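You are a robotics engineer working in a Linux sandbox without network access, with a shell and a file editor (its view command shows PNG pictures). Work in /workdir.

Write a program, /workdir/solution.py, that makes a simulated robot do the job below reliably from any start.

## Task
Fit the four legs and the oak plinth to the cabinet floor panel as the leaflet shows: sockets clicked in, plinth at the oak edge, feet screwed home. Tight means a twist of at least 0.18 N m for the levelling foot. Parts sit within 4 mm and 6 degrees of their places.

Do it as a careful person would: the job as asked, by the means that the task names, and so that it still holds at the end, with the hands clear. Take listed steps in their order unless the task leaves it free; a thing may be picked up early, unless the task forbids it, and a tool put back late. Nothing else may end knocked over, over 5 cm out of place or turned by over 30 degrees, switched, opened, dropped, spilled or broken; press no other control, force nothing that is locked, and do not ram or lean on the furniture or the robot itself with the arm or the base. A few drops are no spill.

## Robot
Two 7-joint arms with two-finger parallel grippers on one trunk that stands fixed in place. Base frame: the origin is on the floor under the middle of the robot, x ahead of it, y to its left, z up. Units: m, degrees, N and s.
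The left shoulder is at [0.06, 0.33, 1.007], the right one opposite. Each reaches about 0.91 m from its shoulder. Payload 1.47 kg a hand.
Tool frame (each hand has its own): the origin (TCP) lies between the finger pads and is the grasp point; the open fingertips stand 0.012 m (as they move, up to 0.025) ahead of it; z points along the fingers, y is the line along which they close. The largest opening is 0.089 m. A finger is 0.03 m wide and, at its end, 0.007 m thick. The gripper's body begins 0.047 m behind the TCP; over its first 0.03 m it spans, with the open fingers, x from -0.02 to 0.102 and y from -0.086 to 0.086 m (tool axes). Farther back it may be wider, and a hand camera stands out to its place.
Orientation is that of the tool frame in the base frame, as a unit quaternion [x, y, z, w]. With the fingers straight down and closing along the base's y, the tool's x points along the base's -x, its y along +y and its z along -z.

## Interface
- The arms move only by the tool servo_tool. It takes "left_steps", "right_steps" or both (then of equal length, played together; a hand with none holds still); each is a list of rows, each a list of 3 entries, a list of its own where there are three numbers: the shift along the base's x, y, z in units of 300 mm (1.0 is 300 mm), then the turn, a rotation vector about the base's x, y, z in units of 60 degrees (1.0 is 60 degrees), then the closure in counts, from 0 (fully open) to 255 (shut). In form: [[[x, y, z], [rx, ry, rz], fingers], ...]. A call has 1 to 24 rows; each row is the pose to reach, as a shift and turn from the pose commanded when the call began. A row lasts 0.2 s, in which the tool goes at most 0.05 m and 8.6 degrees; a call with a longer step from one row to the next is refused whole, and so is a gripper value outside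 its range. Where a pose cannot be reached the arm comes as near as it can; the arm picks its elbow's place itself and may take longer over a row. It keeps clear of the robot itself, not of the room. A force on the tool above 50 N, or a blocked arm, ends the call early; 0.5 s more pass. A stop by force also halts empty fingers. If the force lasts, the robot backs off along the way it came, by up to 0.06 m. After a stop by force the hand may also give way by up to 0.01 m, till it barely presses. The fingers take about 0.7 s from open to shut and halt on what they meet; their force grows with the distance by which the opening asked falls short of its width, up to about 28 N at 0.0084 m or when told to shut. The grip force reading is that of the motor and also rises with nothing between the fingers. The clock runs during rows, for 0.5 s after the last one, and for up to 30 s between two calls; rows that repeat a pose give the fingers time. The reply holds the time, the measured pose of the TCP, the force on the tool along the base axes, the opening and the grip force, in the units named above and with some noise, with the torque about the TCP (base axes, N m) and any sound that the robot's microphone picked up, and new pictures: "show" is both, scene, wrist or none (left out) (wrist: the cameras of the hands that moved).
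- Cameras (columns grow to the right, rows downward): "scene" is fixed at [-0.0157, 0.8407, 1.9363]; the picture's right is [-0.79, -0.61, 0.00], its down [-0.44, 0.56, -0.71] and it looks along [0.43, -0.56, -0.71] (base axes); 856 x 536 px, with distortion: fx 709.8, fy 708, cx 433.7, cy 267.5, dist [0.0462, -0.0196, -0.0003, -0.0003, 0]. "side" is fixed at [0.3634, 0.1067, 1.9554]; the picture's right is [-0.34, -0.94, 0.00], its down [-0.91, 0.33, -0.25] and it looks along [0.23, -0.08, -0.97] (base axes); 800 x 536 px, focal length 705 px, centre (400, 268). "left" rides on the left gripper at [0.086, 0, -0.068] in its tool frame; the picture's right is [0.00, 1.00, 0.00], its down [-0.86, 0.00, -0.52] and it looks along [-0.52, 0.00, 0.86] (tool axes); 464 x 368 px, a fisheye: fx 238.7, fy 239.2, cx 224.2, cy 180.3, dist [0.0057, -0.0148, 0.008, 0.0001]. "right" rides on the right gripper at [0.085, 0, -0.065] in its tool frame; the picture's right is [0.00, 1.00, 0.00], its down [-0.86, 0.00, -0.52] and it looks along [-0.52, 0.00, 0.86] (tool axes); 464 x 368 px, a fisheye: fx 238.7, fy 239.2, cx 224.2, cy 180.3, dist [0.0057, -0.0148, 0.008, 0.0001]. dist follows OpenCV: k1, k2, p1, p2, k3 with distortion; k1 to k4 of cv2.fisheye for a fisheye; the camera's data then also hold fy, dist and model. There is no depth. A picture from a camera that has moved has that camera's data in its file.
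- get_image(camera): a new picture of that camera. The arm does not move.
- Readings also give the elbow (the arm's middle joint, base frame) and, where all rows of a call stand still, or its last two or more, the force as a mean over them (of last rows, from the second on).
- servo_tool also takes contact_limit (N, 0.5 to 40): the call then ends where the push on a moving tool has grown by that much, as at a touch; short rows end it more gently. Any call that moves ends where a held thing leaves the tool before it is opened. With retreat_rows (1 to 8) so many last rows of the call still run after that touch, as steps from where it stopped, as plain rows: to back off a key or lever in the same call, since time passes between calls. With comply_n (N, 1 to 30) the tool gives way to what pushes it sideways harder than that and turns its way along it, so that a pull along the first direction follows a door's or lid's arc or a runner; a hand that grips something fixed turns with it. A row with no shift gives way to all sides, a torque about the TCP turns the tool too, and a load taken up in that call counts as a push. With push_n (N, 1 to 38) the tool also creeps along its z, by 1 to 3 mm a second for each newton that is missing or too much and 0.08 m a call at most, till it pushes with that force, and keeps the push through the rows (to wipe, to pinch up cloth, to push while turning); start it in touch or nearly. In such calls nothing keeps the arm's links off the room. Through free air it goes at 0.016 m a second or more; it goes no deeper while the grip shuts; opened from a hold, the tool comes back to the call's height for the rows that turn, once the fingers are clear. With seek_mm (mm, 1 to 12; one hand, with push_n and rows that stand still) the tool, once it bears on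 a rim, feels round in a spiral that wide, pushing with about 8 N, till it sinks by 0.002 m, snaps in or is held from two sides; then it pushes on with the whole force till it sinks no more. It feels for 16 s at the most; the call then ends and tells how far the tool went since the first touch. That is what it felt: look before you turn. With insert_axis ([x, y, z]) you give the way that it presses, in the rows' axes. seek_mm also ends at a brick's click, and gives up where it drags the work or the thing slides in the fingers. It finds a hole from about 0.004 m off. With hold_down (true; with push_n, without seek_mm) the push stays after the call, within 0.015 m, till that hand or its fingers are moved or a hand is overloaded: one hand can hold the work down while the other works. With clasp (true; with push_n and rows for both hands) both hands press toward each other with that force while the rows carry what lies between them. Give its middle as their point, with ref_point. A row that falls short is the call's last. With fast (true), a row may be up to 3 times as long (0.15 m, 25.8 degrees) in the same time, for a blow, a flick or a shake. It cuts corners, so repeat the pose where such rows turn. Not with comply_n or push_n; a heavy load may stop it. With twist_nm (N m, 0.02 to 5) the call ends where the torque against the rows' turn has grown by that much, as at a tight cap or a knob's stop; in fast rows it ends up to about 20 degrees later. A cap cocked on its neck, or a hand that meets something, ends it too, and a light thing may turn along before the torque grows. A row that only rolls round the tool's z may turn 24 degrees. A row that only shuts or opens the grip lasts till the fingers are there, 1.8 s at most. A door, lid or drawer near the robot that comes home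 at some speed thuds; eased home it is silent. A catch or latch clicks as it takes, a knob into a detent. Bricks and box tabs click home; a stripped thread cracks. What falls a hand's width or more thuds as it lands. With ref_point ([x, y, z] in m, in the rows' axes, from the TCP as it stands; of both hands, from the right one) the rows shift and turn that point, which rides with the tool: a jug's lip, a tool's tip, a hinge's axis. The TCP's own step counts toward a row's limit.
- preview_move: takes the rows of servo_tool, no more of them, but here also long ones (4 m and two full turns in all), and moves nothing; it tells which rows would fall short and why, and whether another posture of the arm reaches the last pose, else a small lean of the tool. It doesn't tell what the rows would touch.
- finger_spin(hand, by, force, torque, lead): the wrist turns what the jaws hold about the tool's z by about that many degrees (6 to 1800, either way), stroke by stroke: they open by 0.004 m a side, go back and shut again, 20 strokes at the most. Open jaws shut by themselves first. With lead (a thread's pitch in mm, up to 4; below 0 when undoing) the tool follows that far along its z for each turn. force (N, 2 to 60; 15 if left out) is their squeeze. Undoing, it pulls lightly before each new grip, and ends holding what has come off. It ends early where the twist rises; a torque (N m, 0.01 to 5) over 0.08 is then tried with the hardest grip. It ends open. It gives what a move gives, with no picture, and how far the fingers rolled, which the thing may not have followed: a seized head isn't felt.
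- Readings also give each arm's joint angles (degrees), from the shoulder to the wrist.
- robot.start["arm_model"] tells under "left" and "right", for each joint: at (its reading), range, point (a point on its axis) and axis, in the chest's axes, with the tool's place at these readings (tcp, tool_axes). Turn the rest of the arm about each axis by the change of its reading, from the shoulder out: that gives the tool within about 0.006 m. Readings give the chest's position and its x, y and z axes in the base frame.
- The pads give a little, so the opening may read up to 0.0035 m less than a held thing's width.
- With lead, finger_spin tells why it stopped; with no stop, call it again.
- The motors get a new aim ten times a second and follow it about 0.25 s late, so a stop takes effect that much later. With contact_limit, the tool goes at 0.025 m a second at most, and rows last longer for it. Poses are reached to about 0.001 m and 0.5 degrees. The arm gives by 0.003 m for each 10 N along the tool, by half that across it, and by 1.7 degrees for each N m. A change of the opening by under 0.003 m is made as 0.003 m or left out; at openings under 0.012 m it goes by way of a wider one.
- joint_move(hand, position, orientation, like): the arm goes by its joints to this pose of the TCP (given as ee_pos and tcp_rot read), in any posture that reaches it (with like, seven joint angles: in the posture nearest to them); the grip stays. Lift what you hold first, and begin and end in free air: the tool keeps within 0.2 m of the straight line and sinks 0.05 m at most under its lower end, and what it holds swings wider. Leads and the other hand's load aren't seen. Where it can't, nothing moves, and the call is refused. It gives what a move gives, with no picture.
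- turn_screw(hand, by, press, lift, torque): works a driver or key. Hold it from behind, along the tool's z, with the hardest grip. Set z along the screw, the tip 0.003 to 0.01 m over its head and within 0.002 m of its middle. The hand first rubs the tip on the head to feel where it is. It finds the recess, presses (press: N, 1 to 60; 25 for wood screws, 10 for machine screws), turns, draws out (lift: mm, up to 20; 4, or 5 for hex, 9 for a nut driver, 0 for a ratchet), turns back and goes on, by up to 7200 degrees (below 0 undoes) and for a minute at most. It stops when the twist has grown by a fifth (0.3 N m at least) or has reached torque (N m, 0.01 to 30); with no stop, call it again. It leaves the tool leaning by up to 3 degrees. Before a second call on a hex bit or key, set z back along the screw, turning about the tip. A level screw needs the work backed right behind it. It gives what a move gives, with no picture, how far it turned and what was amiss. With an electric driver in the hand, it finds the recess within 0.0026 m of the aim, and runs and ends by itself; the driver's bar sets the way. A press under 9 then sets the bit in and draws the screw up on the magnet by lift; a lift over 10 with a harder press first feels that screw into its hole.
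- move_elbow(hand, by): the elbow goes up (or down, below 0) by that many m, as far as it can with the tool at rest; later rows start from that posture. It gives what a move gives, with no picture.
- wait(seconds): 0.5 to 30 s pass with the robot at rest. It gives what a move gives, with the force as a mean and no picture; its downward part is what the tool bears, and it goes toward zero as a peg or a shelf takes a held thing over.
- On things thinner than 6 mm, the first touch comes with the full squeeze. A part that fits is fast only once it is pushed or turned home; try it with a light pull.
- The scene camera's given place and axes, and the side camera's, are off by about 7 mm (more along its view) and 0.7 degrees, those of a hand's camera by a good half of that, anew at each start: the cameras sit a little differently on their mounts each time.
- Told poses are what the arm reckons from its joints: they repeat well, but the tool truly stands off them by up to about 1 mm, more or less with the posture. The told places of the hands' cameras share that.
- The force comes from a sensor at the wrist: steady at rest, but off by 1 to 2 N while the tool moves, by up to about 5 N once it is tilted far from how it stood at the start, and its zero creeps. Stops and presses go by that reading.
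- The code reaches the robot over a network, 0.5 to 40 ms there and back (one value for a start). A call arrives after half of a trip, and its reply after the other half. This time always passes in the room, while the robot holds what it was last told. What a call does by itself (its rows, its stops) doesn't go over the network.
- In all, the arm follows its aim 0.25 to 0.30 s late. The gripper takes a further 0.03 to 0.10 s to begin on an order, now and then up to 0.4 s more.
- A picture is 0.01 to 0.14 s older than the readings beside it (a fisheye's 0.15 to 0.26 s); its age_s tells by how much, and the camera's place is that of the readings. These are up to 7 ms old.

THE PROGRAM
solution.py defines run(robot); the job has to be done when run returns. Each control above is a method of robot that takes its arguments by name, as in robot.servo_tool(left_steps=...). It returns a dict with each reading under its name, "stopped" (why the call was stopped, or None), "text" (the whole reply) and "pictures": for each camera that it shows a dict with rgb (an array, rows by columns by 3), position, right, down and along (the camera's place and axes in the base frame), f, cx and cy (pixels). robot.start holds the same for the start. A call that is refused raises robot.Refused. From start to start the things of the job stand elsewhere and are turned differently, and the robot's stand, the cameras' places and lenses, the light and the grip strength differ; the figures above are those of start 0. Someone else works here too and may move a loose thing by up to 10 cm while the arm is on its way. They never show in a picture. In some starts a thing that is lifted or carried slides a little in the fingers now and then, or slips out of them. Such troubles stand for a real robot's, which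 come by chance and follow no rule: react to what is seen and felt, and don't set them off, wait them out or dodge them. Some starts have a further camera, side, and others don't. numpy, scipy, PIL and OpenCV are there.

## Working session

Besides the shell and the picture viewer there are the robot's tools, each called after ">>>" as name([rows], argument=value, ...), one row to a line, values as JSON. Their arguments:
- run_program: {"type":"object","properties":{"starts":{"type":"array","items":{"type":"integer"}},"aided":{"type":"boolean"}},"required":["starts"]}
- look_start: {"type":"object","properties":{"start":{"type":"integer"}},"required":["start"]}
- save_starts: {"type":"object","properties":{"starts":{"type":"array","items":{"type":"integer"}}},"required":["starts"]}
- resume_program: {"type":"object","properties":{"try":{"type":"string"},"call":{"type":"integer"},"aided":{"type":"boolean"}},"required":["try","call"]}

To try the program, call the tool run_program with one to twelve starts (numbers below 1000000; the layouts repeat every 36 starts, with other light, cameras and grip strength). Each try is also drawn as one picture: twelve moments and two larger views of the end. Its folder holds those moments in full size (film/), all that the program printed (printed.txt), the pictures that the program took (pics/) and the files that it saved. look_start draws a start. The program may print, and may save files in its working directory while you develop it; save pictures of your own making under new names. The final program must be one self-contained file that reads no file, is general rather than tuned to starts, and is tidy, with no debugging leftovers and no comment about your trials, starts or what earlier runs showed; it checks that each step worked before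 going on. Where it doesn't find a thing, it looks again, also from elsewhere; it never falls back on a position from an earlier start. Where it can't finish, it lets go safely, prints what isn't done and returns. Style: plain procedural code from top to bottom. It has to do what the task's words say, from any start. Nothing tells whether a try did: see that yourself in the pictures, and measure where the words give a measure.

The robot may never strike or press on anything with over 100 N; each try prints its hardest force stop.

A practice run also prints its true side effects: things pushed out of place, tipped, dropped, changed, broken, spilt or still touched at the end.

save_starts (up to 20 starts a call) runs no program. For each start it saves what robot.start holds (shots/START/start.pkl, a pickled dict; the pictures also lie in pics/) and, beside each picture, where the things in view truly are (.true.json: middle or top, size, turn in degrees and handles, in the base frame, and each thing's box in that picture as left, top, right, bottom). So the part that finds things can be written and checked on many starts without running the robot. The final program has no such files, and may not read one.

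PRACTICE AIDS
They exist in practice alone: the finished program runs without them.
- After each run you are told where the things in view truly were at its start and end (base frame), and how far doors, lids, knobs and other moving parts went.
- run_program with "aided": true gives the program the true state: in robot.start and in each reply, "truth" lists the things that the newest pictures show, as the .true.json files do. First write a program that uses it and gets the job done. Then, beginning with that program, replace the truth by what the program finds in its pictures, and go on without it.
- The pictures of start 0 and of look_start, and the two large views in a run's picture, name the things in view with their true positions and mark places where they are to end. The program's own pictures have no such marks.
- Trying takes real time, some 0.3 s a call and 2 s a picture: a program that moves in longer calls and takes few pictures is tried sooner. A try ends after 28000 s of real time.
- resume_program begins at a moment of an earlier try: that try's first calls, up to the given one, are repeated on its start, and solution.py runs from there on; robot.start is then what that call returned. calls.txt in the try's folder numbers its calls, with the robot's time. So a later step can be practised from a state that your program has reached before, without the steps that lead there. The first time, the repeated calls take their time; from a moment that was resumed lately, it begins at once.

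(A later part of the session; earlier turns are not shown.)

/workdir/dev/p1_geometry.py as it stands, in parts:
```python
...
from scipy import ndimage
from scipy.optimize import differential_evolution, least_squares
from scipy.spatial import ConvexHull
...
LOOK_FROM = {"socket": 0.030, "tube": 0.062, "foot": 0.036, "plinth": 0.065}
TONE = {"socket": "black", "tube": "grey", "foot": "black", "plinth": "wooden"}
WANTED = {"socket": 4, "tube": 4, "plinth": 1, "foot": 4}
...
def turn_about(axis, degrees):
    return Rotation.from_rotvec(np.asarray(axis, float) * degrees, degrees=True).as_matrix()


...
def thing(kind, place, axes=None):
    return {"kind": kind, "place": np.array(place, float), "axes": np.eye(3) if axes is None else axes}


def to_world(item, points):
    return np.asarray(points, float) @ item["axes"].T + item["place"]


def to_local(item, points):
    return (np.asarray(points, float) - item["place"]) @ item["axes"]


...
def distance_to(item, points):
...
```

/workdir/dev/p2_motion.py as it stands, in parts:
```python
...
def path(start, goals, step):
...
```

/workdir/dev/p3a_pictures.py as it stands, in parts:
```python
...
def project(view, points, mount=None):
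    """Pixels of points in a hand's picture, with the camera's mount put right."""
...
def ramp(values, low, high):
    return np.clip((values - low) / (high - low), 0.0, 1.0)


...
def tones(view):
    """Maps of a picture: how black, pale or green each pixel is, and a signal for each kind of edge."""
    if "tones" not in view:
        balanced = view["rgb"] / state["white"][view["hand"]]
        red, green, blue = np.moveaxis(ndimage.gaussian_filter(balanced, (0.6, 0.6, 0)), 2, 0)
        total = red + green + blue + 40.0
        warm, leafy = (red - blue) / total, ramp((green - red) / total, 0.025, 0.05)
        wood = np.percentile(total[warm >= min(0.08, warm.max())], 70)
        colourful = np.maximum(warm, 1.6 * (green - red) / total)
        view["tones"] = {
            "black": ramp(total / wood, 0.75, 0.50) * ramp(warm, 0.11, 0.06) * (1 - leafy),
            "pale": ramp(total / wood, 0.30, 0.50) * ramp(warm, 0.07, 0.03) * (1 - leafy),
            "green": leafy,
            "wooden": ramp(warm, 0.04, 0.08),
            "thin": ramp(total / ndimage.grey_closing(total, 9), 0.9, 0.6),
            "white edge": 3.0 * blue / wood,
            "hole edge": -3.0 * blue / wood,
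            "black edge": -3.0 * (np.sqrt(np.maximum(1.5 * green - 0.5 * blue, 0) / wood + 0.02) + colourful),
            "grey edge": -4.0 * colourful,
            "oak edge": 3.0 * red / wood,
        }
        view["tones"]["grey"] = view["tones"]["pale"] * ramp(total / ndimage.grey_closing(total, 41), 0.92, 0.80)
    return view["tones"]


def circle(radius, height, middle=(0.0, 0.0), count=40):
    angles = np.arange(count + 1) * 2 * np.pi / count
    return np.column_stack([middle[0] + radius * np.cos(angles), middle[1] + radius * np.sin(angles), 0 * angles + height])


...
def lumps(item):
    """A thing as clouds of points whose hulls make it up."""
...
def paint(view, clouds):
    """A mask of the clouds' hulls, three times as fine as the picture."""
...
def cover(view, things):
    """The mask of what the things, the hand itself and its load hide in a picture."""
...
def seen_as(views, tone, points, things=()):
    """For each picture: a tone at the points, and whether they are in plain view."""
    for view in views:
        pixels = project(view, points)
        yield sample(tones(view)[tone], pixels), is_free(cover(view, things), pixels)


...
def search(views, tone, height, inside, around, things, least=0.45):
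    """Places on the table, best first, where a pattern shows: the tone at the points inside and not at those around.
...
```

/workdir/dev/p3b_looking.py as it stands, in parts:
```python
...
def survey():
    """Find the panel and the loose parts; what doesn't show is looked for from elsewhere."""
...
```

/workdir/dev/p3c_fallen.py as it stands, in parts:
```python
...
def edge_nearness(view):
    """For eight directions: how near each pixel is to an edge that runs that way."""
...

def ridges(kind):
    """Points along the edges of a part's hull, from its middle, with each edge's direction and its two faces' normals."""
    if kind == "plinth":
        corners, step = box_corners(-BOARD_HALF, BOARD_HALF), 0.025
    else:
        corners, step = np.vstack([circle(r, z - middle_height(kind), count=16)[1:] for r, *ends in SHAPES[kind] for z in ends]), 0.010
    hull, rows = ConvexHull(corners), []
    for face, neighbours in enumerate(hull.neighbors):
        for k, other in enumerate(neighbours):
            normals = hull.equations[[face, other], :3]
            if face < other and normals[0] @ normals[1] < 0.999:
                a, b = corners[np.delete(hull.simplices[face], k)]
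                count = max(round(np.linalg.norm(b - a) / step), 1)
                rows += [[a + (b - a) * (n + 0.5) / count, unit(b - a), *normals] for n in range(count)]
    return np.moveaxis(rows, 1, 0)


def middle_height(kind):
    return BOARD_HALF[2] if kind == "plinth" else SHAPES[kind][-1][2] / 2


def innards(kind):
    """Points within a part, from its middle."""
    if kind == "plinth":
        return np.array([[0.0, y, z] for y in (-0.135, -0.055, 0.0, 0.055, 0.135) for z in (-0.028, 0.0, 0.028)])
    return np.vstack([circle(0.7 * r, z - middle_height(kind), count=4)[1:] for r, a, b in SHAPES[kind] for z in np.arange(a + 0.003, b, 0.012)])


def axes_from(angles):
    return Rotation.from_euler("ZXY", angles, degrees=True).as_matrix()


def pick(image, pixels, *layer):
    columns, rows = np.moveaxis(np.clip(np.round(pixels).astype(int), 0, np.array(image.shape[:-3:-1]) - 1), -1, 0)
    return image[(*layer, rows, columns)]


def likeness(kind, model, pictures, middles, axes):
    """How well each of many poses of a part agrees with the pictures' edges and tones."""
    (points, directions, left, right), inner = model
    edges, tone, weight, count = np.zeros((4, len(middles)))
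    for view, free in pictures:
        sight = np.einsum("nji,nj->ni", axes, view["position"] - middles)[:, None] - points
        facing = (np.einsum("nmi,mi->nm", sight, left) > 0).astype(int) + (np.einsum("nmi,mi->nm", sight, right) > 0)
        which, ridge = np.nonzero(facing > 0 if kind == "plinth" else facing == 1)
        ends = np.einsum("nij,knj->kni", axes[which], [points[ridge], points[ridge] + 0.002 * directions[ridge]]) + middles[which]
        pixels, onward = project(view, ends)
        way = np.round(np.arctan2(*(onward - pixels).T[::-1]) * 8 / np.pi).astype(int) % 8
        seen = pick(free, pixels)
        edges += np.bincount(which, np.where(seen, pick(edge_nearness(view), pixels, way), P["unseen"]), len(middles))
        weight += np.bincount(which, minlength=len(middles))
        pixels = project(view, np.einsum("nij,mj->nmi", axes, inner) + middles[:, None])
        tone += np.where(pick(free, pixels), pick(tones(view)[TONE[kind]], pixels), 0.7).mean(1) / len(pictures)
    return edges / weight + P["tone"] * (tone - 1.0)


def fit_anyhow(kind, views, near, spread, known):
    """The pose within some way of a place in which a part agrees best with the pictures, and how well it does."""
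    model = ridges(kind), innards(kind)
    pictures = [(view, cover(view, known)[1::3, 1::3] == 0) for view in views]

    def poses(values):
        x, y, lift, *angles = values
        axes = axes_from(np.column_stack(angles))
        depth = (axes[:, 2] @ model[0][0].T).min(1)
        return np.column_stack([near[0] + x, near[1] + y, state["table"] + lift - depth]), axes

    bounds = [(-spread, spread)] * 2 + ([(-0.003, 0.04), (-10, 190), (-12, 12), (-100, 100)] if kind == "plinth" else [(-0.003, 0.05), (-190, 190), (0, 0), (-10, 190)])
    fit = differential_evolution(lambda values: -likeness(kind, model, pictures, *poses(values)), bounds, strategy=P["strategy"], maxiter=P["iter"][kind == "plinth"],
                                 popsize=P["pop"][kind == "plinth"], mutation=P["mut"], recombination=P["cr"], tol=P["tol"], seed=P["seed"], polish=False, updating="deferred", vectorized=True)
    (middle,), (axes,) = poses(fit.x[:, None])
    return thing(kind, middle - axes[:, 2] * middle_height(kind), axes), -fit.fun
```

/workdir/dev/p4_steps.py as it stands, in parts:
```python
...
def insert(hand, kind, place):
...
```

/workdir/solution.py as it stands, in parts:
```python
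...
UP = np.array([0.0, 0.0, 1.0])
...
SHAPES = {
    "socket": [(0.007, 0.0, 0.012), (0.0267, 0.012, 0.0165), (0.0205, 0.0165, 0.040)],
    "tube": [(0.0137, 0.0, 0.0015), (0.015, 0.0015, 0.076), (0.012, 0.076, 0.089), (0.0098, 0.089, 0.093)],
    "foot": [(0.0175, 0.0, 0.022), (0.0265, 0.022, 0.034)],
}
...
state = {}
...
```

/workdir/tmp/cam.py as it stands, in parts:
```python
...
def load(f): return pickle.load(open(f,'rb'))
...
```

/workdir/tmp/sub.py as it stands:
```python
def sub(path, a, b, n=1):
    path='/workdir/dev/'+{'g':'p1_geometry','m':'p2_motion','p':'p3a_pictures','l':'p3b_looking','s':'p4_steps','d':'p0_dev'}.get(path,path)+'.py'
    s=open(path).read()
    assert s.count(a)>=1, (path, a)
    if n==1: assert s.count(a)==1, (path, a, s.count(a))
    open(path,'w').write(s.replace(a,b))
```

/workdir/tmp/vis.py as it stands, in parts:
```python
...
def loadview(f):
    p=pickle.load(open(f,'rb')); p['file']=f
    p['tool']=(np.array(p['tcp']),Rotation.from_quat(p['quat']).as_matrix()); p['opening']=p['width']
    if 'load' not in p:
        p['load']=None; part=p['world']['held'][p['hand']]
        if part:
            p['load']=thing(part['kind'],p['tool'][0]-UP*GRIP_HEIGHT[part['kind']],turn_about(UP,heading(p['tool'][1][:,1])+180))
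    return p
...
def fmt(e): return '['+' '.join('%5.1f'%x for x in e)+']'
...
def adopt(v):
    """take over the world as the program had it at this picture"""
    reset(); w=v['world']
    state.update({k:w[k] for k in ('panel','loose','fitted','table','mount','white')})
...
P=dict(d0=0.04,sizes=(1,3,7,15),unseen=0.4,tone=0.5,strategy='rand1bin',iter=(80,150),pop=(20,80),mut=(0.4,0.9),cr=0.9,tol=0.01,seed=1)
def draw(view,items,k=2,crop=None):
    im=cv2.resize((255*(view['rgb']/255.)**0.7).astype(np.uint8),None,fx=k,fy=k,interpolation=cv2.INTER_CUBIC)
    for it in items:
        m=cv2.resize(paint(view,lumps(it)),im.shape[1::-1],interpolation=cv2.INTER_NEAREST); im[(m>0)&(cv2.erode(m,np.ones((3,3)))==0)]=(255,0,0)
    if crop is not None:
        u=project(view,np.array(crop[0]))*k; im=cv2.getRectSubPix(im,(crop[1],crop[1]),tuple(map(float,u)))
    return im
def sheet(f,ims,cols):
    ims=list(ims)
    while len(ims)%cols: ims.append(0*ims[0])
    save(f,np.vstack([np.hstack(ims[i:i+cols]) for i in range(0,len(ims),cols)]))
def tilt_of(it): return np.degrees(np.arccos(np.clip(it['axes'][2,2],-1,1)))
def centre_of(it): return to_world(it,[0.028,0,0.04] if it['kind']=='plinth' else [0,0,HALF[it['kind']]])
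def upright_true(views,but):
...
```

View /workdir/tmp/a.png

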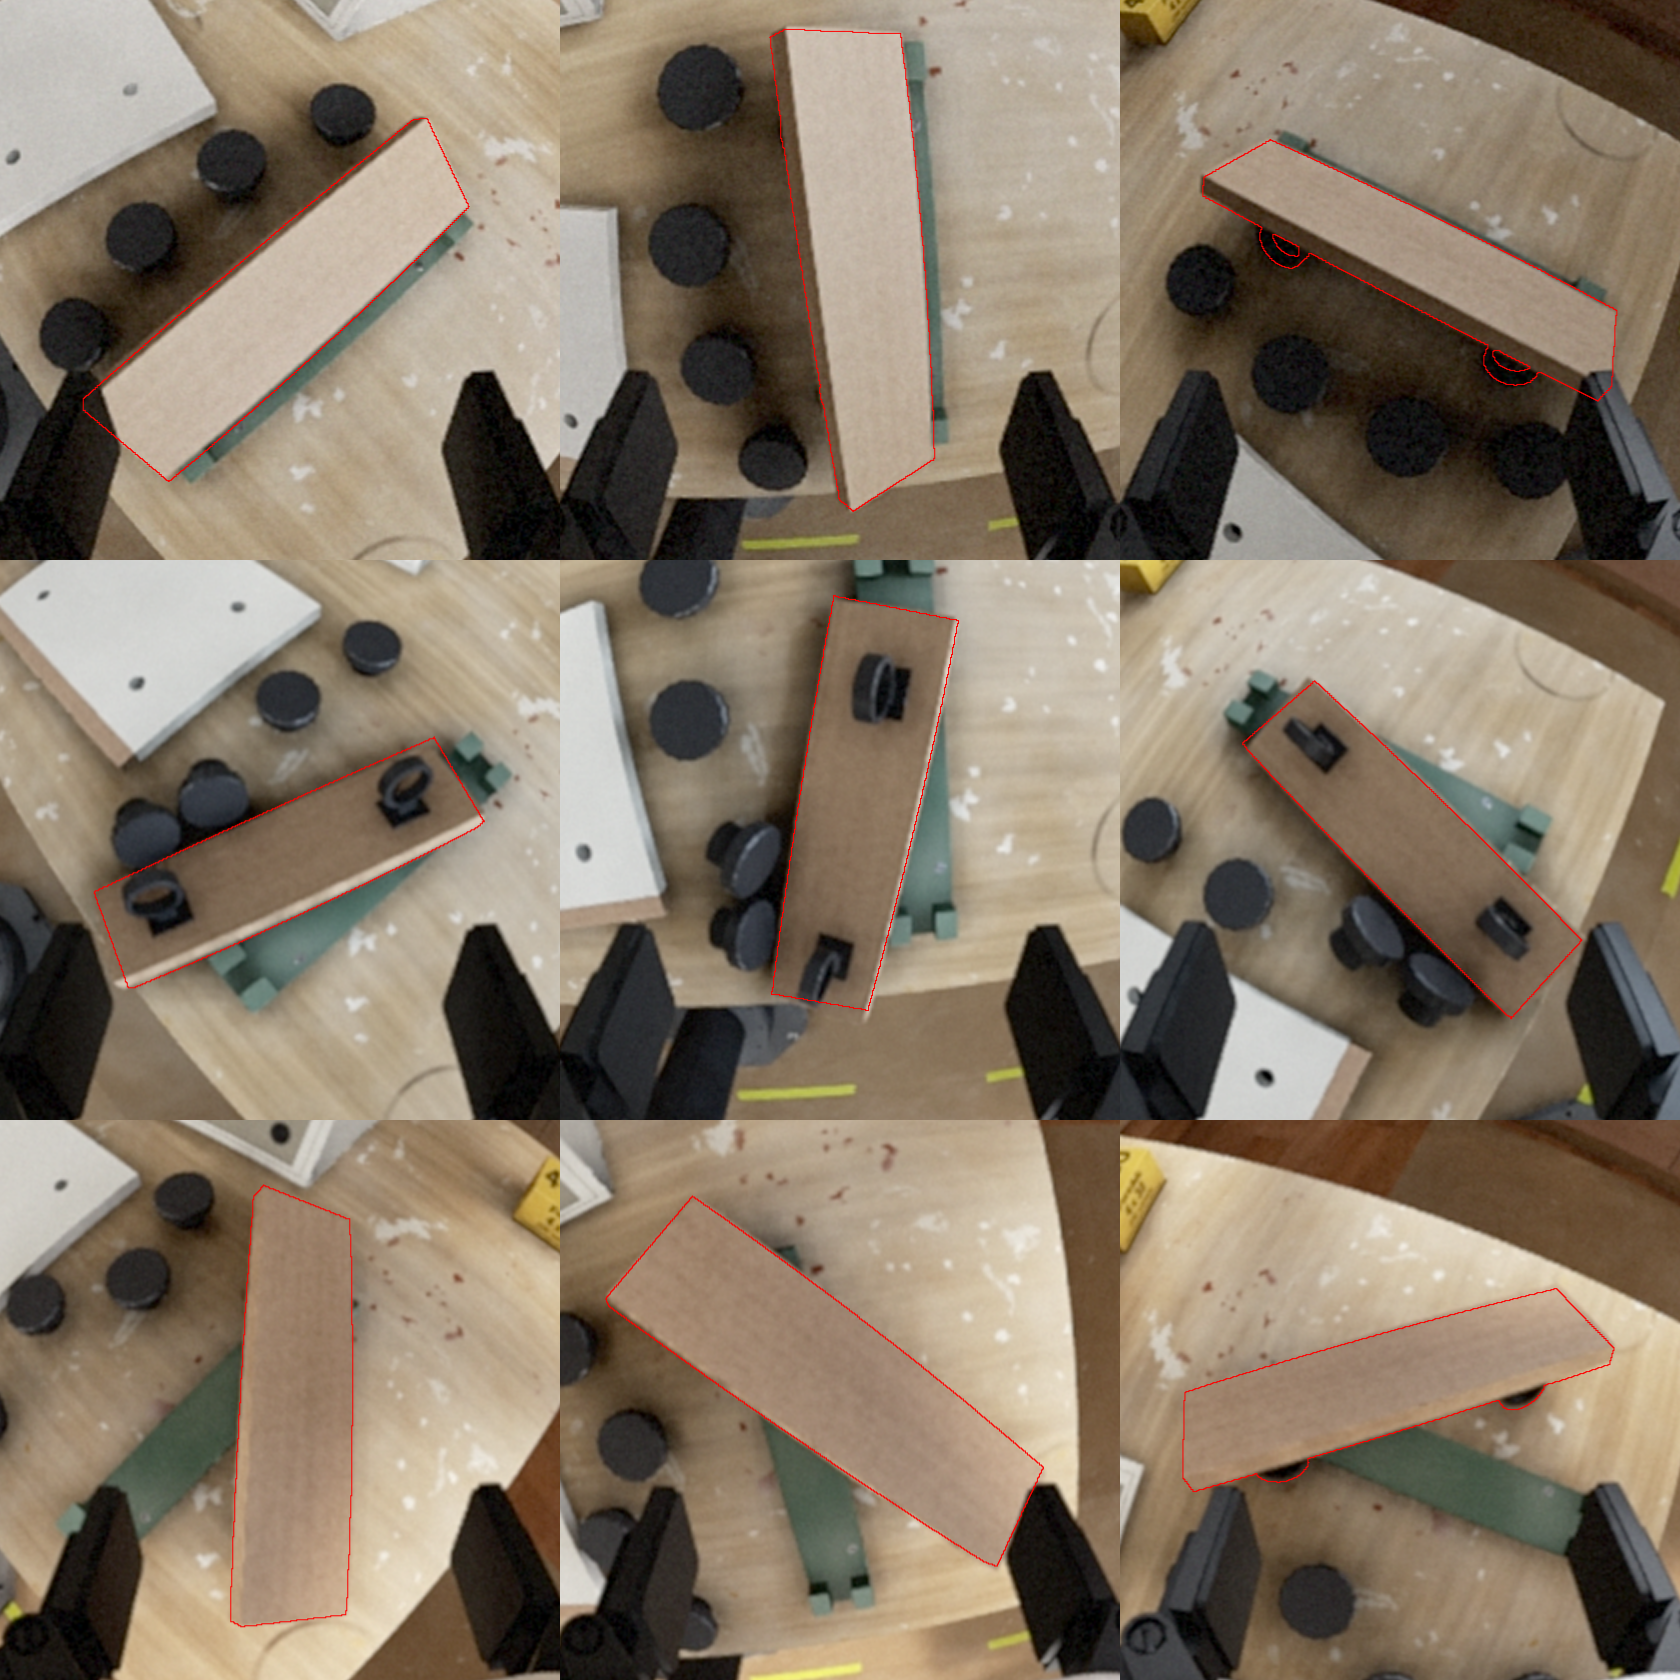

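```bash
cd /workdir && python3 - <<'E'
s=open('dev/p3c_fallen.py').read()
a=s.index('def fit_anyhow')
s=s[:a]+'''def right_way_round(plinth, pictures):
    """The board looks the same four ways round; the rings tell which it is."""
    def rings_seen(item):
        clouds, total = lumps(item), -1000.0 * (lean_of(item) > 115)
        for view, free in pictures:
            hidden = paint(view, clouds[:12]) * (to_local(item, view["position"])[0] < 0)
            total += ((tones(view)["black"] - 0.4) * free)[(paint(view, clouds[12:]) > hidden)[1::3, 1::3]].sum()
        return total

    flips = [plinth["axes"] * signs for signs in ((1, 1, 1), (1, -1, -1), (-1, 1, -1), (-1, -1, 1))]
    return max((lying("plinth", middle_of(plinth), axes) for axes in flips), key=rings_seen)


def fit_anyhow(kind, views, near, spread, known):
    """The pose within some way of a place in which a part agrees best with the pictures, and how well it does.

    Many random poses are improved by random steps, and the worst of them are given up round by round."""
    model, random = (ridges(kind), innards(kind)), np.random.default_rng(P["seed"])
    pictures = [(view, cover(view, known)[1::3, 1::3] == 0) for view in views]
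    many, pitch = (P["many"][1], 1.0) if kind == "plinth" else (P["many"][0], 0.0)

    def poses(values):
        axes = Rotation.from_euler("ZXY", values[:, 3:], degrees=True).as_matrix()
        depth = (axes[:, 2] @ model[0][0].T).min(1)
        return np.column_stack([values[:, :2], state["table"] - 0.003 + np.abs(values[:, 2]) - depth]), axes

    values = random.uniform(-1, 1, (P["first"] * many, 6)) * [spread, spread, 0.035, 180, 4 * pitch, 180] + [*near[:2], 0, 0, 0, 0]
    scores = likeness(kind, model, pictures, *poses(values))
    for count in np.geomspace(many / P["kids"], 2, P["rounds"]).astype(int):
        values = values[np.argsort(-scores)[:count]]
        steps = random.normal(size=(min(many // count, 150), count, 6)) * [0.008, 0.008, 0.008, 20 - 15 * pitch, 3 * pitch, 15]
        steps *= np.linspace(0, 1, len(steps))[:, None, None] * (random.random(steps.shape) < P["mask"])
        tried = likeness(kind, model, pictures, *poses((values + steps).reshape(-1, 6))).reshape(-1, count)
        values, scores = values + steps[tried.argmax(0), np.arange(count)], tried.max(0)
    (middle,), (axes,) = poses(values[[scores.argmax()]])
    part = lying(kind, middle, axes)
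    return right_way_round(part, pictures) if kind == "plinth" else part, scores.max()
'''
s=s.replace('''def axes_from(angles):
    return Rotation.from_euler("ZXY", angles, degrees=True).as_matrix()


''','')
s=s.replace('''def innards(kind):''','''def middle_of(part):
    return to_world(part, UP * middle_height(part["kind"]))


def lying(kind, middle, axes):
    return thing(kind, middle - axes[:, 2] * middle_height(kind), axes)


def lean_of(part):
    return np.degrees(np.arccos(np.clip(part["axes"][2, 2], -1, 1)))


def innards(kind):''')
open('dev/p3c_fallen.py','w').write(s)
import sys; sys.path.insert(0,'/workdir/tmp')
from sub import sub
sub('g','differential_evolution, ','')
sub('p','ramp(warm, 0.04, 0.08)','ramp(warm, 0.02, 0.05)')
E
echo "P.update(many=(600,3000),first=8,kids=6,rounds=25,mask=0.6)" >> tmp/vis.py
cat > tmp/f2.py <<'E'
exec(open('/workdir/tmp/vis.py').read())
cases=pickle.load(open('tmp/cases.pkl','rb')); kinds=sys.argv[1].split(','); N=3
exec(sys.argv[2]); rng=np.random.default_rng(0); out=[]; t0=time.time()
for k,(kind,c,yaw,tilt,pics) in enumerate(cases):
    if kind not in kinds or k in (19,40,41,59): continue
    V=[loadview(f) for f in pics]; adopt(V[0]); s=''
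    t=min((t for t in V[1]['truth']+V[0]['truth'] if kind in t['name']),key=lambda t:np.linalg.norm(np.array(t['centre'])-c)); c=np.array(t['centre']); tilt=t['tilt']
    sp=0.15 if kind=='plinth' else 0.03
    for P['seed'] in range(N):
        it,sc=fit_anyhow(kind,V,c+rng.uniform(-.5,.5,3)*sp,sp,upright_true(V,c))
        ok=np.linalg.norm(centre_of(it)-c)<0.006 and abs(tilt_of(it)-tilt)<8
        if kind=='tube' and tilt>45: ok=ok and 1
        s+='%s%.2f'%(' ' if ok else ' *(%.0f/%d)'%(tilt_of(it),tilt),sc)
    out.append('%d:%s '%(k,s))
print(sys.argv[1:],'%.0fs'%(time.time()-t0),sum(o.count('*') for o in out),'bad\n  ',' '.join(out))
E
export OMP_NUM_THREADS=1 OPENBLAS_NUM_THREADS=1
python3 tmp/f2.py plinth pass & python3 tmp/f2.py foot,tube,socket pass; wait
```

```text
['foot,tube,socket', 'pass'] 161s 37 bad
   1: 0.95 0.95 0.95  2: 0.49 0.49 0.49  3: 0.55 0.55 0.55  5: 0.84 0.84 0.85  6: *(4/30)0.89 *(6/30)0.89 *(6/30)0.89  7: *(178/0)0.92 *(178/0)0.92 *(179/0)0.92  9: 0.95 0.95 0.95  10: 0.71 0.71 0.71  12: 0.91 0.91 0.91  13: 0.95 0.95 0.95  14: 0.83 0.83 0.84  15: 0.85 0.85 0.85  16: 0.92 0.92 0.92  17: 0.63 0.63 0.63  18: 0.76 0.76 0.76  20: *(11/0)0.90 *(11/0)0.90 *(9/0)0.90  22: 0.94 *(171/0)0.94 *(170/0)0.94  23: *(178/0)0.51 *(179/0)0.51 *(178/0)0.51  24: 0.61 0.61 0.61  25: *(14/0)0.58 *(13/0)0.57 *(13/0)0.58  27: 0.85 *(87/104)0.84 *(90/104)0.85  28: 0.72 0.72 0.72  29: 0.68 0.68 0.68  30: 0.83 0.83 0.84  31: 0.77 0.77 0.77  33: *(4/30)0.91 *(150/30)0.91 *(177/30)0.91  34: 0.81 0.80 0.81  35: 0.63 0.64 0.64  36: 0.51 *(102/90)0.51 0.51  37: 0.86 0.86 0.86  39: 0.96 0.96 0.96  42: 0.62 0.62 0.62  43: *(1/180)0.95 0.95 0.95  45: *(4/29)0.70 *(6/29)0.70 *(8/29)0.70  46: *(10/30)0.91 *(21/30)0.91 *(6/30)0.91  47: 0.65 0.65 0.65  48: 0.55 0.55 0.56  49: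 0.72 0.73 0.72  50: 0.76 0.76 0.76  52: *(172/0)0.95 *(168/0)0.95 *(173/0)0.95  53: 0.73 0.72 0.73  54: 0.58 0.57 0.58  55: 0.61 0.61 0.61  56: 0.95 0.95 0.95  58: *(174/0)0.95 *(173/0)0.95 0.95  60: 0.42 0.42 0.42  61: 0.65 0.65 0.65  62: *(170/180)0.91 *(170/180)0.91 0.91 
['plinth', 'pass'] 168s 0 bad
   0: 0.84 0.84 0.84  4: 0.81 0.82 0.82  8: 0.83 0.83 0.83  11: 0.85 0.85 0.85  21: 0.85 0.85 0.85  26: 0.83 0.83 0.83  32: 0.81 0.81 0.81  38: 0.86 0.85 0.85  44: 0.80 0.80 0.80  51: 0.72 0.72 0.72  57: 0.85 0.84 0.84 
```

```bash
cd /workdir && python3 - <<'E'
import sys; sys.path.insert(0,'/workdir/tmp')
from sub import sub
sub('p','''        view["tones"]["grey"] = view["tones"]["pale"] * ramp(total / ndimage.grey_closing(total, 41), 0.92, 0.80)
''','')
sub('g','TONE = {','RESTING_LEANS = {"socket": (0, 31, 104, 180), "tube": (0, 90, 180), "foot": (0, 68, 180)}\nTONE = {')
F='p3c_fallen'
sub(F,'''def ridges(kind):''','''def note_grey(view):
    """A tube is as pale as the panel, but darker."""
    maps, panel = tones(view), paint(view, lumps(state["panel"]))[1::3, 1::3]
    white = np.percentile(np.r_[maps["white edge"][panel > 0], 0.1], 50)
    maps["grey"] = maps["pale"] * ramp(maps["white edge"] * cv2.dilate(panel, np.ones((3, 3))) / white, 0.88, 0.72)


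def ridges(kind):''')
sub(F,'''def right_way_round(''','''def unrest(kind, points, middles, axes):
    """How unlikely it is that a round part rests in each of these poses."""
    points = np.einsum("nij,mj->nmi", axes, points) + middles[:, None]
    gaps = [distance_to(item, points.reshape(-1, 3)).reshape(points.shape[:2]) for item in (state["panel"], *state["fixtures"].values())]
    gap = np.min([points[..., 2] - state["table"], *gaps], axis=(0, 2))
    leans = np.degrees(np.arccos(np.clip(axes[:, 2, 2:], -1, 1)))
    return P["float"] * ramp(np.abs(gap), 0.002, 0.008) + P["lean"] * ramp(np.abs(leans - RESTING_LEANS[kind]).min(1), 2.0, 12.0)


def right_way_round(''')
sub(F,'''    return edges / weight + P["tone"] * (tone - 1.0)
''','''    return edges / weight + P["tone"] * (tone - 1.0) - (unrest(kind, points, middles, axes) if kind in SHAPES else 0.0)
''')
sub(F,'''    many, pitch =''','''    for view in views:
        note_grey(view)
    many, pitch =''')
E
cat >> tmp/vis.py <<'E'
P.update(float=0.08,lean=0.04)
def fixtures():
    state['fixtures']={'tray':dict(thing('tray',[0.725,0.24,state['table']]),half=[0.08,0.08,0.018]),'stand':dict(thing('stand',[0.715,-0.447,state['table']+0.008],turn_about(UP,90)),half=[0.022,0.125,0.020])}
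def with_survey(pics,kind,c):
    d=os.path.dirname(pics[0]); S=[f for f in sorted(glob.glob(d+'/v_*survey.pkl')) if f>pics[-1]][:4]; S=[loadview(f) for f in S]
    if any(np.linalg.norm(np.array(t['centre'])-c)<0.0015 for v in S for t in v['truth'] if kind in t['name']): return S
    return []
E
python3 - <<'E'
s=open('/workdir/tmp/f2.py').read()
s=s.replace("    sp=0.15","    fixtures(); S=with_survey(pics,kind,c)\n    if not S: continue\n    if SUR: V=(V if SUR==1 else [])+S\n    if k in (1,9,13,22,25,39,52,58): continue\n    sp=0.15").replace("N=3","N=2; SUR=1")
open('/workdir/tmp/f2.py','w').write(s)
E
export OMP_NUM_THREADS=1 OPENBLAS_NUM_THREADS=1
python3 tmp/f2.py foot,tube,socket SUR=0 & python3 tmp/f2.py foot,tube,socket pass; wait
```

```text
['foot,tube,socket', 'SUR=0'] 183s 5 bad
   2: 0.84 0.84  3: 0.86 0.87  5: 0.84 0.84  6: *(2/30)0.88 *(1/30)0.88  12: 0.91 0.91  14: 0.84 0.84  15: 0.85 0.85  16: 0.92 0.92  17: 0.82 0.82  18: 0.74 0.74  20: 0.90 0.90  24: 0.87 0.87  27: 0.85 0.85  28: 0.70 0.69  29: 0.87 0.87  31: 0.77 0.77  33: *(178/30)0.91 0.90  34: 0.80 0.80  35: 0.83 0.83  36: 0.91 0.91  37: 0.86 0.86  42: 0.88 0.88  43: 0.95 0.95  45: 0.61 *(177/29)0.61  46: *(178/30)0.91 0.90  47: 0.87 0.87  48: 0.92 0.92  49: 0.65 0.66  50: 0.75 0.75  53: 0.78 0.79  54: 0.86 0.86  55: 0.89 0.89  56: 0.95 0.95  60: 0.86 0.86  61: 0.87 0.87  62: 0.91 0.91 
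['foot,tube,socket', 'pass'] 288s 6 bad
   2: 0.71 0.70  3: 0.73 0.73  5: 0.80 0.80  6: 0.84 0.84  12: 0.76 0.76  14: 0.66 0.66  15: 0.70 0.70  16: *(107/0)0.64 *(107/0)0.64  17: 0.54 0.54  18: 0.66 0.66  20: 0.68 0.68  24: 0.67 0.67  27: 0.64 0.60  28: 0.61 0.60  29: 0.67 0.67  31: 0.67 0.67  33: 0.90 0.90  34: 0.80 0.80  35: 0.69 0.70  36: 0.78 0.78  37: 0.67 0.67  42: 0.71 0.71  43: 0.95 0.95  45: *(103/29)0.51 *(106/29)0.51  46: *(103/30)0.60 *(110/30)0.59  47: 0.67 0.67  48: 0.82 0.82  49: 0.60 0.60  50: 0.57 0.57  53: 0.78 0.78  54: 0.85 0.85  55: 0.78 0.78  56: 0.95 0.95  60: 0.78 0.78  61: 0.80 0.80  62: 0.74 0.73 
```

```bash
cd /workdir && python3 - <<'E'
s=open('dev/p3c_fallen.py').read()
a=s.index('def pick('); b=s.index('def unrest(')
s=s[:a]+'''def pick(image, pixels, *layer):
    columns, rows = np.moveaxis(np.clip(np.round(pixels).astype(int), 0, np.array(image.shape[:-3:-1]) - 1), -1, 0)
    return image[(*layer, rows, columns)]


def likeness(kind, model, pictures, middles, axes):
    """How well each of many poses of a part agrees with the pictures' edges and tones."""
    (points, directions, left, right), inner = model
    on_edge, edge_weight, in_tone, tone_weight = np.zeros((4, len(middles)))
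    for view, trust in pictures:
        sight = np.einsum("nji,nj->ni", axes, view["position"] - middles)[:, None] - points
        facing = (np.einsum("nmi,mi->nm", sight, left) > 0).astype(int) + (np.einsum("nmi,mi->nm", sight, right) > 0)
        which, ridge = np.nonzero(facing > 0 if kind == "plinth" else facing == 1)
        ends = np.einsum("nij,knj->kni", axes[which], [points[ridge], points[ridge] + 0.002 * directions[ridge]]) + middles[which]
        pixels, onward = project(view, ends)
        way = np.round(np.arctan2(*(onward - pixels).T[::-1]) * 8 / np.pi).astype(int) % 8
        weights = pick(trust, pixels) / np.bincount(which)[which]
        on_edge += np.bincount(which, weights * pick(edge_nearness(view), pixels, way), len(middles))
        edge_weight += np.bincount(which, weights, len(middles))
        pixels = project(view, np.einsum("nij,mj->nmi", axes, inner) + middles[:, None])
        in_tone += (pick(trust, pixels) * pick(tones(view)[TONE[kind]], pixels)).mean(1)
        tone_weight += pick(trust, pixels).mean(1)
    score = on_edge / (edge_weight + P["k"]) + P["tone"] * (in_tone / (tone_weight + P["k"]) - 1.0)
    return score - unrest(kind, points, middles, axes) if kind in SHAPES else score


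'''+s[b:]
s=s.replace('''    pictures = [(view, cover(view, known)[1::3, 1::3] == 0) for view in views]
''','''    pictures = [(view, np.pad(cover(view, known)[4:-3:3, 4:-3:3] == 0, 1) * (0.35 / np.linalg.norm(view["position"] - near)) ** 2) for view in views]
''').replace('for view, free in pictures:\n            hidden','for view, trust in pictures:\n            hidden').replace('- 0.4) * free)','- 0.4) * trust)')
open('dev/p3c_fallen.py','w').write(s)
s=open('/workdir/tmp/f2.py').read()
s=s.replace("    out.append(","    if PIC: ims.append(draw(V[0],[it],2,(c,170))); cv2.putText(ims[-1],str(k),(3,14),0,0.5,(255,255,0),1)\n    out.append(").replace("N=2;","N=1; PIC=0; ims=[];")+"if PIC: sheet('a.png',ims,9)\n"
open('/workdir/tmp/f2.py','w').write(s)
E
echo "P.update(k=0.1)" >> tmp/vis.py
export OMP_NUM_THREADS=1 OPENBLAS_NUM_THREADS=1
python3 tmp/f2.py foot,tube,socket,plinth SUR=2 & python3 tmp/f2.py foot,tube,socket PIC=1; wait
```

```text
['foot,tube,socket', 'PIC=1'] 166s 2 bad
   2: 0.82  3: 0.85  5: 0.81  6: 0.86  12: 0.88  14: 0.80  15: 0.81  16: 0.89  17: 0.80  18: 0.68  20: 0.86  24: 0.85  27: 0.81  28: 0.67  29: 0.85  31: 0.75  33: 0.88  34: 0.79  35: 0.81  36: 0.88  37: 0.89  42: 0.85  43: 0.93  45: *(102/29)0.80  46: *(178/30)0.86  47: 0.85  48: 0.88  49: 0.58  50: 0.71  53: 0.77  54: 0.83  55: 0.86  56: 0.93  60: 0.83  61: 0.86  62: 0.86 
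['foot,tube,socket,plinth', 'SUR=2'] 203s 4 bad
   0: 0.77  2: 0.81  3: 0.82  4: 0.73  5: 0.77  6: 0.83  8: 0.74  11: 0.83  12: 0.84  14: 0.74  15: 0.77  16: 0.83  17: 0.76  18: 0.62  20: *(70/0)0.80  21: 0.78  24: 0.80  26: 0.76  27: 0.74  28: 0.66  29: 0.79  31: 0.76  32: 0.78  33: 0.86  34: 0.79  35: 0.75  36: 0.84  37: 0.85  38: 0.82  42: 0.79  43: 0.89  44: 0.82  45: *(105/29)0.78  46: *(102/30)0.72  47: 0.80  48: 0.83  49: 0.52  50: 0.65  51: *(36/61)0.72  53: 0.76  54: 0.80  55: 0.82  56: 0.90  57: 0.80  60: 0.79  61: 0.83  62: 0.78 
```

View /workdir/tmp/a.png

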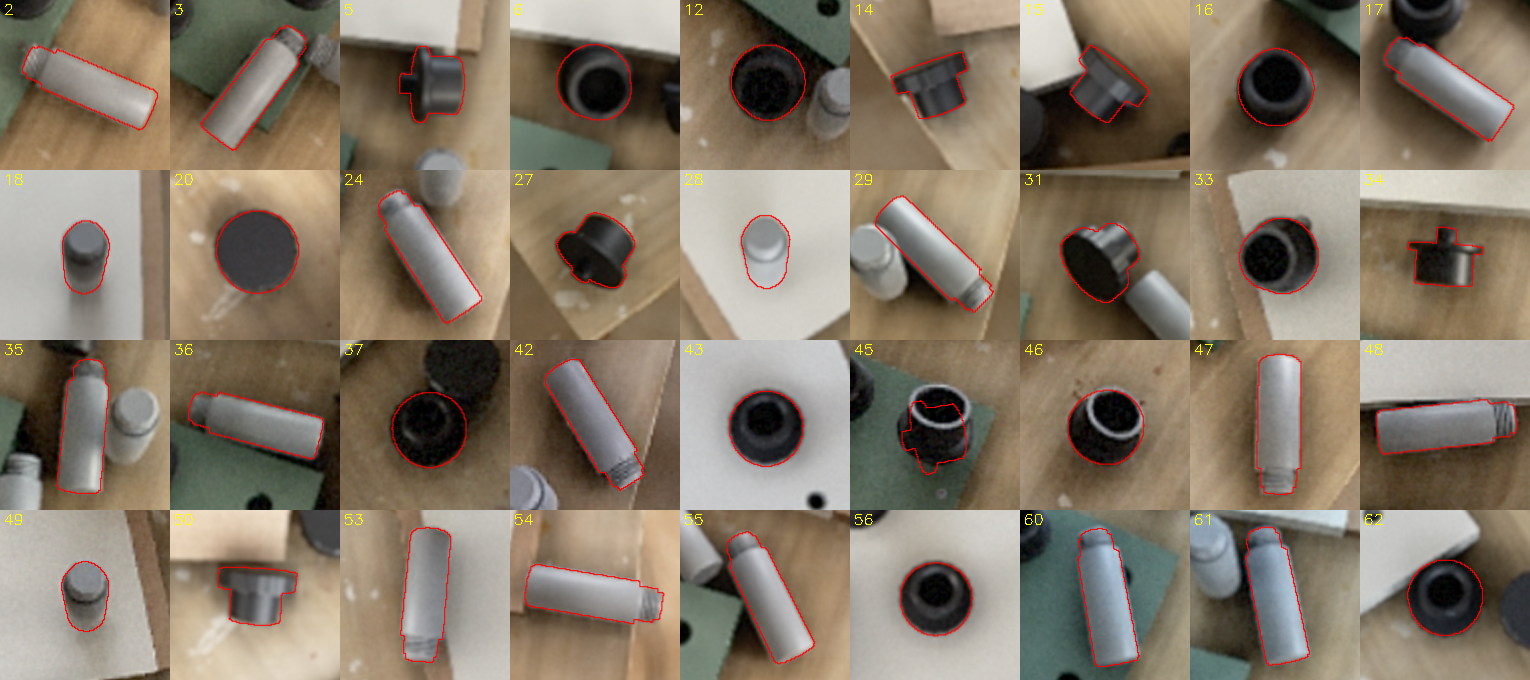

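```bash
cd /workdir && cat > tmp/f4.py <<'E'
exec(open('/workdir/tmp/vis.py').read())
def truths(S,kind):
    out=[]
    for v in S:
        for t in v['truth']:
            if kind in t['name'] and not any(np.linalg.norm(np.array(t['centre'])-o['centre'])<0.005 for o in out): out.append(t)
    return out
for d in sys.argv[1:]:
    F=sorted(glob.glob(d+'/v_*survey.pkl'))[4:]
    for kind,fs in zip(('plinth','socket','tube','foot'),(F[0:4],F[4:8],F[8:12],F[12:16])):
        if len(fs)<4: continue
        S=[loadview(f) for f in fs]; adopt(S[0]); fixtures(); T=truths(S,kind); t0=time.time()
        if kind=='plinth':
            it,sc=fit_anyhow(kind,S,np.array([0.68,-0.3,0.77]),0.25,upright_true(S,0))
            print(d[9:],kind,'%.2f'%sc,fmt(1000*(centre_of(it)-T[0]['centre'])),'%.0f/%d'%(tilt_of(it),T[0]['tilt']),'%.0fs'%(time.time()-t0),flush=True); continue
        known=[k for k in upright_true(S,0) if k['place'][2]<(0.748 if k['kind']=='socket' else 0.742)]
        # fallen things of the other kinds count as known
        for k2 in SHAPES:
            if k2!=kind: known+=[thing('foot',np.array(t['centre'])-UP*.017) for t in truths(S,k2) if k2!='tube' and not any(np.linalg.norm(centre_of(k)-t['centre'])<0.004 for k in known)]
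        stray=[t for t in T if not any(np.linalg.norm(centre_of(k)-t['centre'])<0.004 for k in known) and t['centre'][2]>0.7]
        for v in S: note_grey(v)
        peaks=[]
        for h in (0.016,0.036):
            peaks+=[p for p in search(S,TONE[kind],state['table']+h,circle(0.008,0,count=8),circle(0.055,0,count=12),known,0.45)[:6] if all(np.linalg.norm((p-q)[:2])>0.03 for q in peaks)]
        out=[]; hit=set()
        for p in peaks:
            it,sc=fit_anyhow(kind,S,p,0.03,known)
            m=[i for i,t in enumerate(stray) if np.linalg.norm(centre_of(it)-t['centre'])<0.02]; hit|=set(m)
            out.append('%.2f%s'%(sc,'T' if m else '@%.2f,%.2f'%tuple(p[:2])))
        print(d[9:],kind,' '.join(out),'MISSED',[(t['centre'],t['tilt']) for i,t in enumerate(stray) if i not in hit],'%.0fs'%(time.time()-t0),flush=True)
E
export OMP_NUM_THREADS=1 OPENBLAS_NUM_THREADS=1
python3 tmp/f4.py runs/023_start{1,2,3,4,6,7} > tmp/o1.txt 2>&1 & python3 tmp/f4.py runs/023_start{45,60,70,80,103,117} > tmp/o2.txt 2>&1; wait; cat tmp/o1.txt tmp/o2.txt
```

```text
start1 plinth 0.79 [  0.6   0.4   4.3] 87/89 7s
start1 socket 0.60@0.50,-0.24 0.55@0.64,-0.38 0.24@0.93,-0.18 0.32@0.92,-0.26 0.30@1.00,-0.15 0.56@0.47,0.30 MISSED [] 13s
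start1 tube 0.80T 0.82T 0.80T 0.32@0.62,0.02 0.31@0.62,0.05 0.54@0.42,0.04 0.58@0.46,0.33 0.54@0.42,-0.04 MISSED [] 29s
start1 foot 0.59@0.50,-0.24 0.55@0.64,-0.38 0.24@0.93,-0.18 0.35@1.00,-0.14 0.28@0.92,-0.26 0.59@0.47,0.30 MISSED [] 11s
start2 plinth 0.82 [  1.5   2.2  -1.0] 21/22 9s
start2 socket 0.84T 0.83T 0.31@0.94,-0.20 0.53@0.64,-0.22 0.21@0.95,-0.11 0.54@0.75,-0.25 0.33@1.01,-0.09 0.36@1.00,-0.18 MISSED [] 19s
start2 tube 0.79T 0.79T 0.32@0.63,0.05 0.33@0.72,-0.23 0.78T 0.55@0.92,-0.24 0.32@0.42,-0.13 0.52@0.94,0.14 0.38@0.82,-0.60 MISSED [] 34s
start2 foot 0.77T 0.73T 0.26@0.94,-0.20 0.77T 0.17@0.95,-0.11 0.33@1.02,-0.17 0.38@1.01,-0.09 0.62@0.46,0.31 MISSED [] 14s
start3 plinth 0.75 [ -0.2   1.5  -1.4] 2/0 9s
start3 socket 0.23@0.96,-0.11 0.63@0.83,-0.43 0.59@0.62,-0.43 0.28@0.98,-0.20 0.31@1.04,-0.06 0.55@0.47,0.31 0.32@1.01,-0.08 MISSED [] 17s
start3 tube 0.61@0.85,0.12 0.62@0.88,0.12 0.45@0.96,-0.24 0.38@0.83,-0.62 0.45@0.94,-0.22 0.62@0.86,0.09 0.42@0.42,0.04 MISSED [] 28s
start3 foot 0.59@0.84,-0.43 0.19@0.96,-0.11 0.56@0.62,-0.43 0.26@0.98,-0.20 0.57@0.74,0.42 0.60@0.81,-0.42 0.56@0.46,0.32 0.33@1.01,-0.08 MISSED [] 15s
start4 plinth 0.79 [ -1.3  -0.1  -5.4] 53/53 9s
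start4 socket 0.30@0.96,-0.20 0.20@0.97,-0.12 0.56@0.46,0.32 0.29@1.06,-0.08 0.31@0.48,0.62 0.39@0.47,-0.31 0.49@0.78,0.30 0.32@1.03,-0.10 MISSED [] 19s
start4 tube 0.80T 0.79T 0.80T 0.79T 0.80T 0.79T 0.63T MISSED [] 28s
start4 foot 0.26@0.96,-0.20 0.20@0.97,-0.12 0.28@1.06,-0.08 0.57@0.47,0.31 0.28@1.04,-0.18 0.34@0.48,0.62 0.29@1.03,-0.10 0.56@0.44,0.33 MISSED [] 14s
start6 plinth 0.78 [  1.8  -0.3  -2.9] 1/0 9s
start6 socket 0.79T 0.85T 0.35@0.95,-0.28 0.26@0.96,-0.20 0.60@0.80,0.20 0.39@0.83,-0.41 MISSED [] 15s
start6 tube 0.84T 0.84T 0.84T 0.81T 0.83T 0.84T 0.49@0.42,-0.04 0.33@0.42,-0.12 MISSED [] 30s
start6 foot 0.85T 0.54@0.62,0.12 0.32@0.94,-0.28 0.22@0.96,-0.20 0.85T 0.39@0.83,-0.41 0.66@0.62,0.01 0.57@0.46,0.31 0.63@0.78,0.19 MISSED [] 16s
start7 plinth 0.80 [  1.1   1.3  -1.9] 33/32 8s
start7 socket 0.73T 0.73T 0.28@0.94,-0.21 0.17@0.96,-0.13 0.76@0.68,0.23 0.57@0.46,0.32 MISSED [([0.681, 0.203, 0.803], 29)] 14s
start7 tube 0.80T 0.81T 0.81T 0.81T 0.80T 0.81T 0.31@0.43,-0.12 0.51@0.96,0.15 MISSED [([0.64, 0.002, 0.805], 0)] 32s
start7 foot 0.65T 0.25@0.94,-0.21 0.16@0.96,-0.13 0.62@0.46,0.31 0.28@1.04,-0.09 0.27@0.55,0.37 0.31@1.02,-0.11 0.54@0.42,0.14 MISSED [] 15s
start45 plinth 0.78 [  2.5   0.2  -2.8] 30/29 8s
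start45 socket 0.74T 0.26@0.96,-0.23 0.73T 0.55@0.62,-0.46 0.36@0.96,-0.31 0.51@0.85,-0.46 0.56@0.46,0.31 MISSED [] 14s
start45 tube 0.80T 0.80T 0.79T 0.65T 0.47@0.93,-0.35 0.38@0.44,0.04 0.33@0.94,-0.45 MISSED [] 26s
start45 foot 0.85T 0.76T 0.24@0.96,-0.23 0.38@0.97,-0.31 0.55@0.62,-0.46 0.51@0.85,-0.46 0.57@0.46,0.31 MISSED [] 13s
start60 plinth 0.80 [  0.4  -1.4   0.5] 89/89 9s
start60 socket 0.56@0.70,-0.41 0.59@0.56,-0.27 0.63@0.67,-0.28 0.59@0.80,0.20 0.57@0.80,0.28 0.58@0.47,0.30 0.80T 0.81T MISSED [] 19s
start60 tube 0.79T 0.78T 0.79T 0.66@0.65,0.02 0.65@0.62,0.06 0.53@0.45,0.32 MISSED [([0.634, 0.031, 0.839], 0)] 23s
start60 foot 0.82T 0.82T 0.89T 0.56@0.70,-0.41 0.60@0.56,-0.26 0.89T 0.59@0.48,0.30 MISSED [] 13s
start70 plinth 0.75 [-192.9 409.5 -26.6] 94/61 8s
start70 socket 0.29@0.96,-0.22 0.42@0.82,-0.40 0.33@0.96,-0.30 0.35@1.03,-0.10 0.47@0.45,-0.11 0.37@0.50,0.63 0.47@0.44,0.32 0.54@0.78,0.30 0.30@0.44,0.14 MISSED [] 21s
start70 tube 0.82T 0.80T 0.76T 0.85T 0.85T 0.80T 0.76T 0.41@0.82,-0.60 MISSED [] 32s
start70 foot 0.90T 0.90T 0.27@0.96,-0.22 0.39@0.66,0.14 0.33@0.96,-0.30 0.41@0.81,-0.40 0.54@0.44,0.32 MISSED [] 13s
start80 plinth 0.79 [  3.3   0.1   5.4] 71/71 9s
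start80 socket 0.63@0.62,-0.33 0.61@0.57,-0.38 0.64@0.76,-0.44 0.20@0.99,-0.11 0.62@0.67,-0.34 0.40@1.01,0.13 0.79T MISSED [] 17s
start80 tube 0.83T 0.82T 0.79T 0.58@0.65,0.03 0.79T 0.79T 0.40@0.42,0.04 MISSED [] 27s
start80 foot 0.78T 0.78T 0.79T 0.66@0.76,-0.44 0.79T 0.60@0.57,-0.38 0.79T 0.18@0.97,-0.12 MISSED [] 15s
start103 plinth 0.76 [  1.9   2.2   1.1] 1/0 8s
start103 socket 0.83T 0.58@0.77,-0.33 0.33@0.98,-0.13 0.83T 0.77T 0.83T 0.31@0.88,-0.18 MISSED [] 17s
start103 tube 0.82T 0.82T 0.82T 0.62@0.90,0.19 0.36@0.83,-0.62 0.59@0.89,-0.21 0.52@0.46,0.31 MISSED [] 28s
start103 foot 0.75T 0.35@0.98,-0.13 0.66@0.67,0.10 0.44@0.62,0.28 0.28@0.90,-0.16 0.33@0.99,-0.02 0.52@0.77,-0.31 0.35@0.96,-0.05 MISSED [] 14s
start117 plinth 0.78 [ -1.4   4.5  -7.6] 48/53 8s
start117 socket 0.28@0.96,-0.23 0.34@0.96,-0.32 0.54@0.44,0.32 0.36@1.03,-0.11 0.52@0.42,-0.11 0.52@0.45,-0.14 0.52@0.42,0.13 0.34@1.05,-0.08 MISSED [] 18s
start117 tube 0.46@0.93,-0.35 0.33@0.62,0.03 0.80T 0.80T 0.34@0.64,0.00 0.43@0.72,-0.63 0.47@0.42,0.04 0.40@0.42,-0.12 MISSED [] 31s
start117 foot 0.28@0.95,-0.23 0.59@0.44,0.32 0.52@0.45,-0.13 0.38@0.96,-0.32 0.58@0.46,0.30 0.51@0.42,-0.11 0.49@0.42,0.13 MISSED [] 12s
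```

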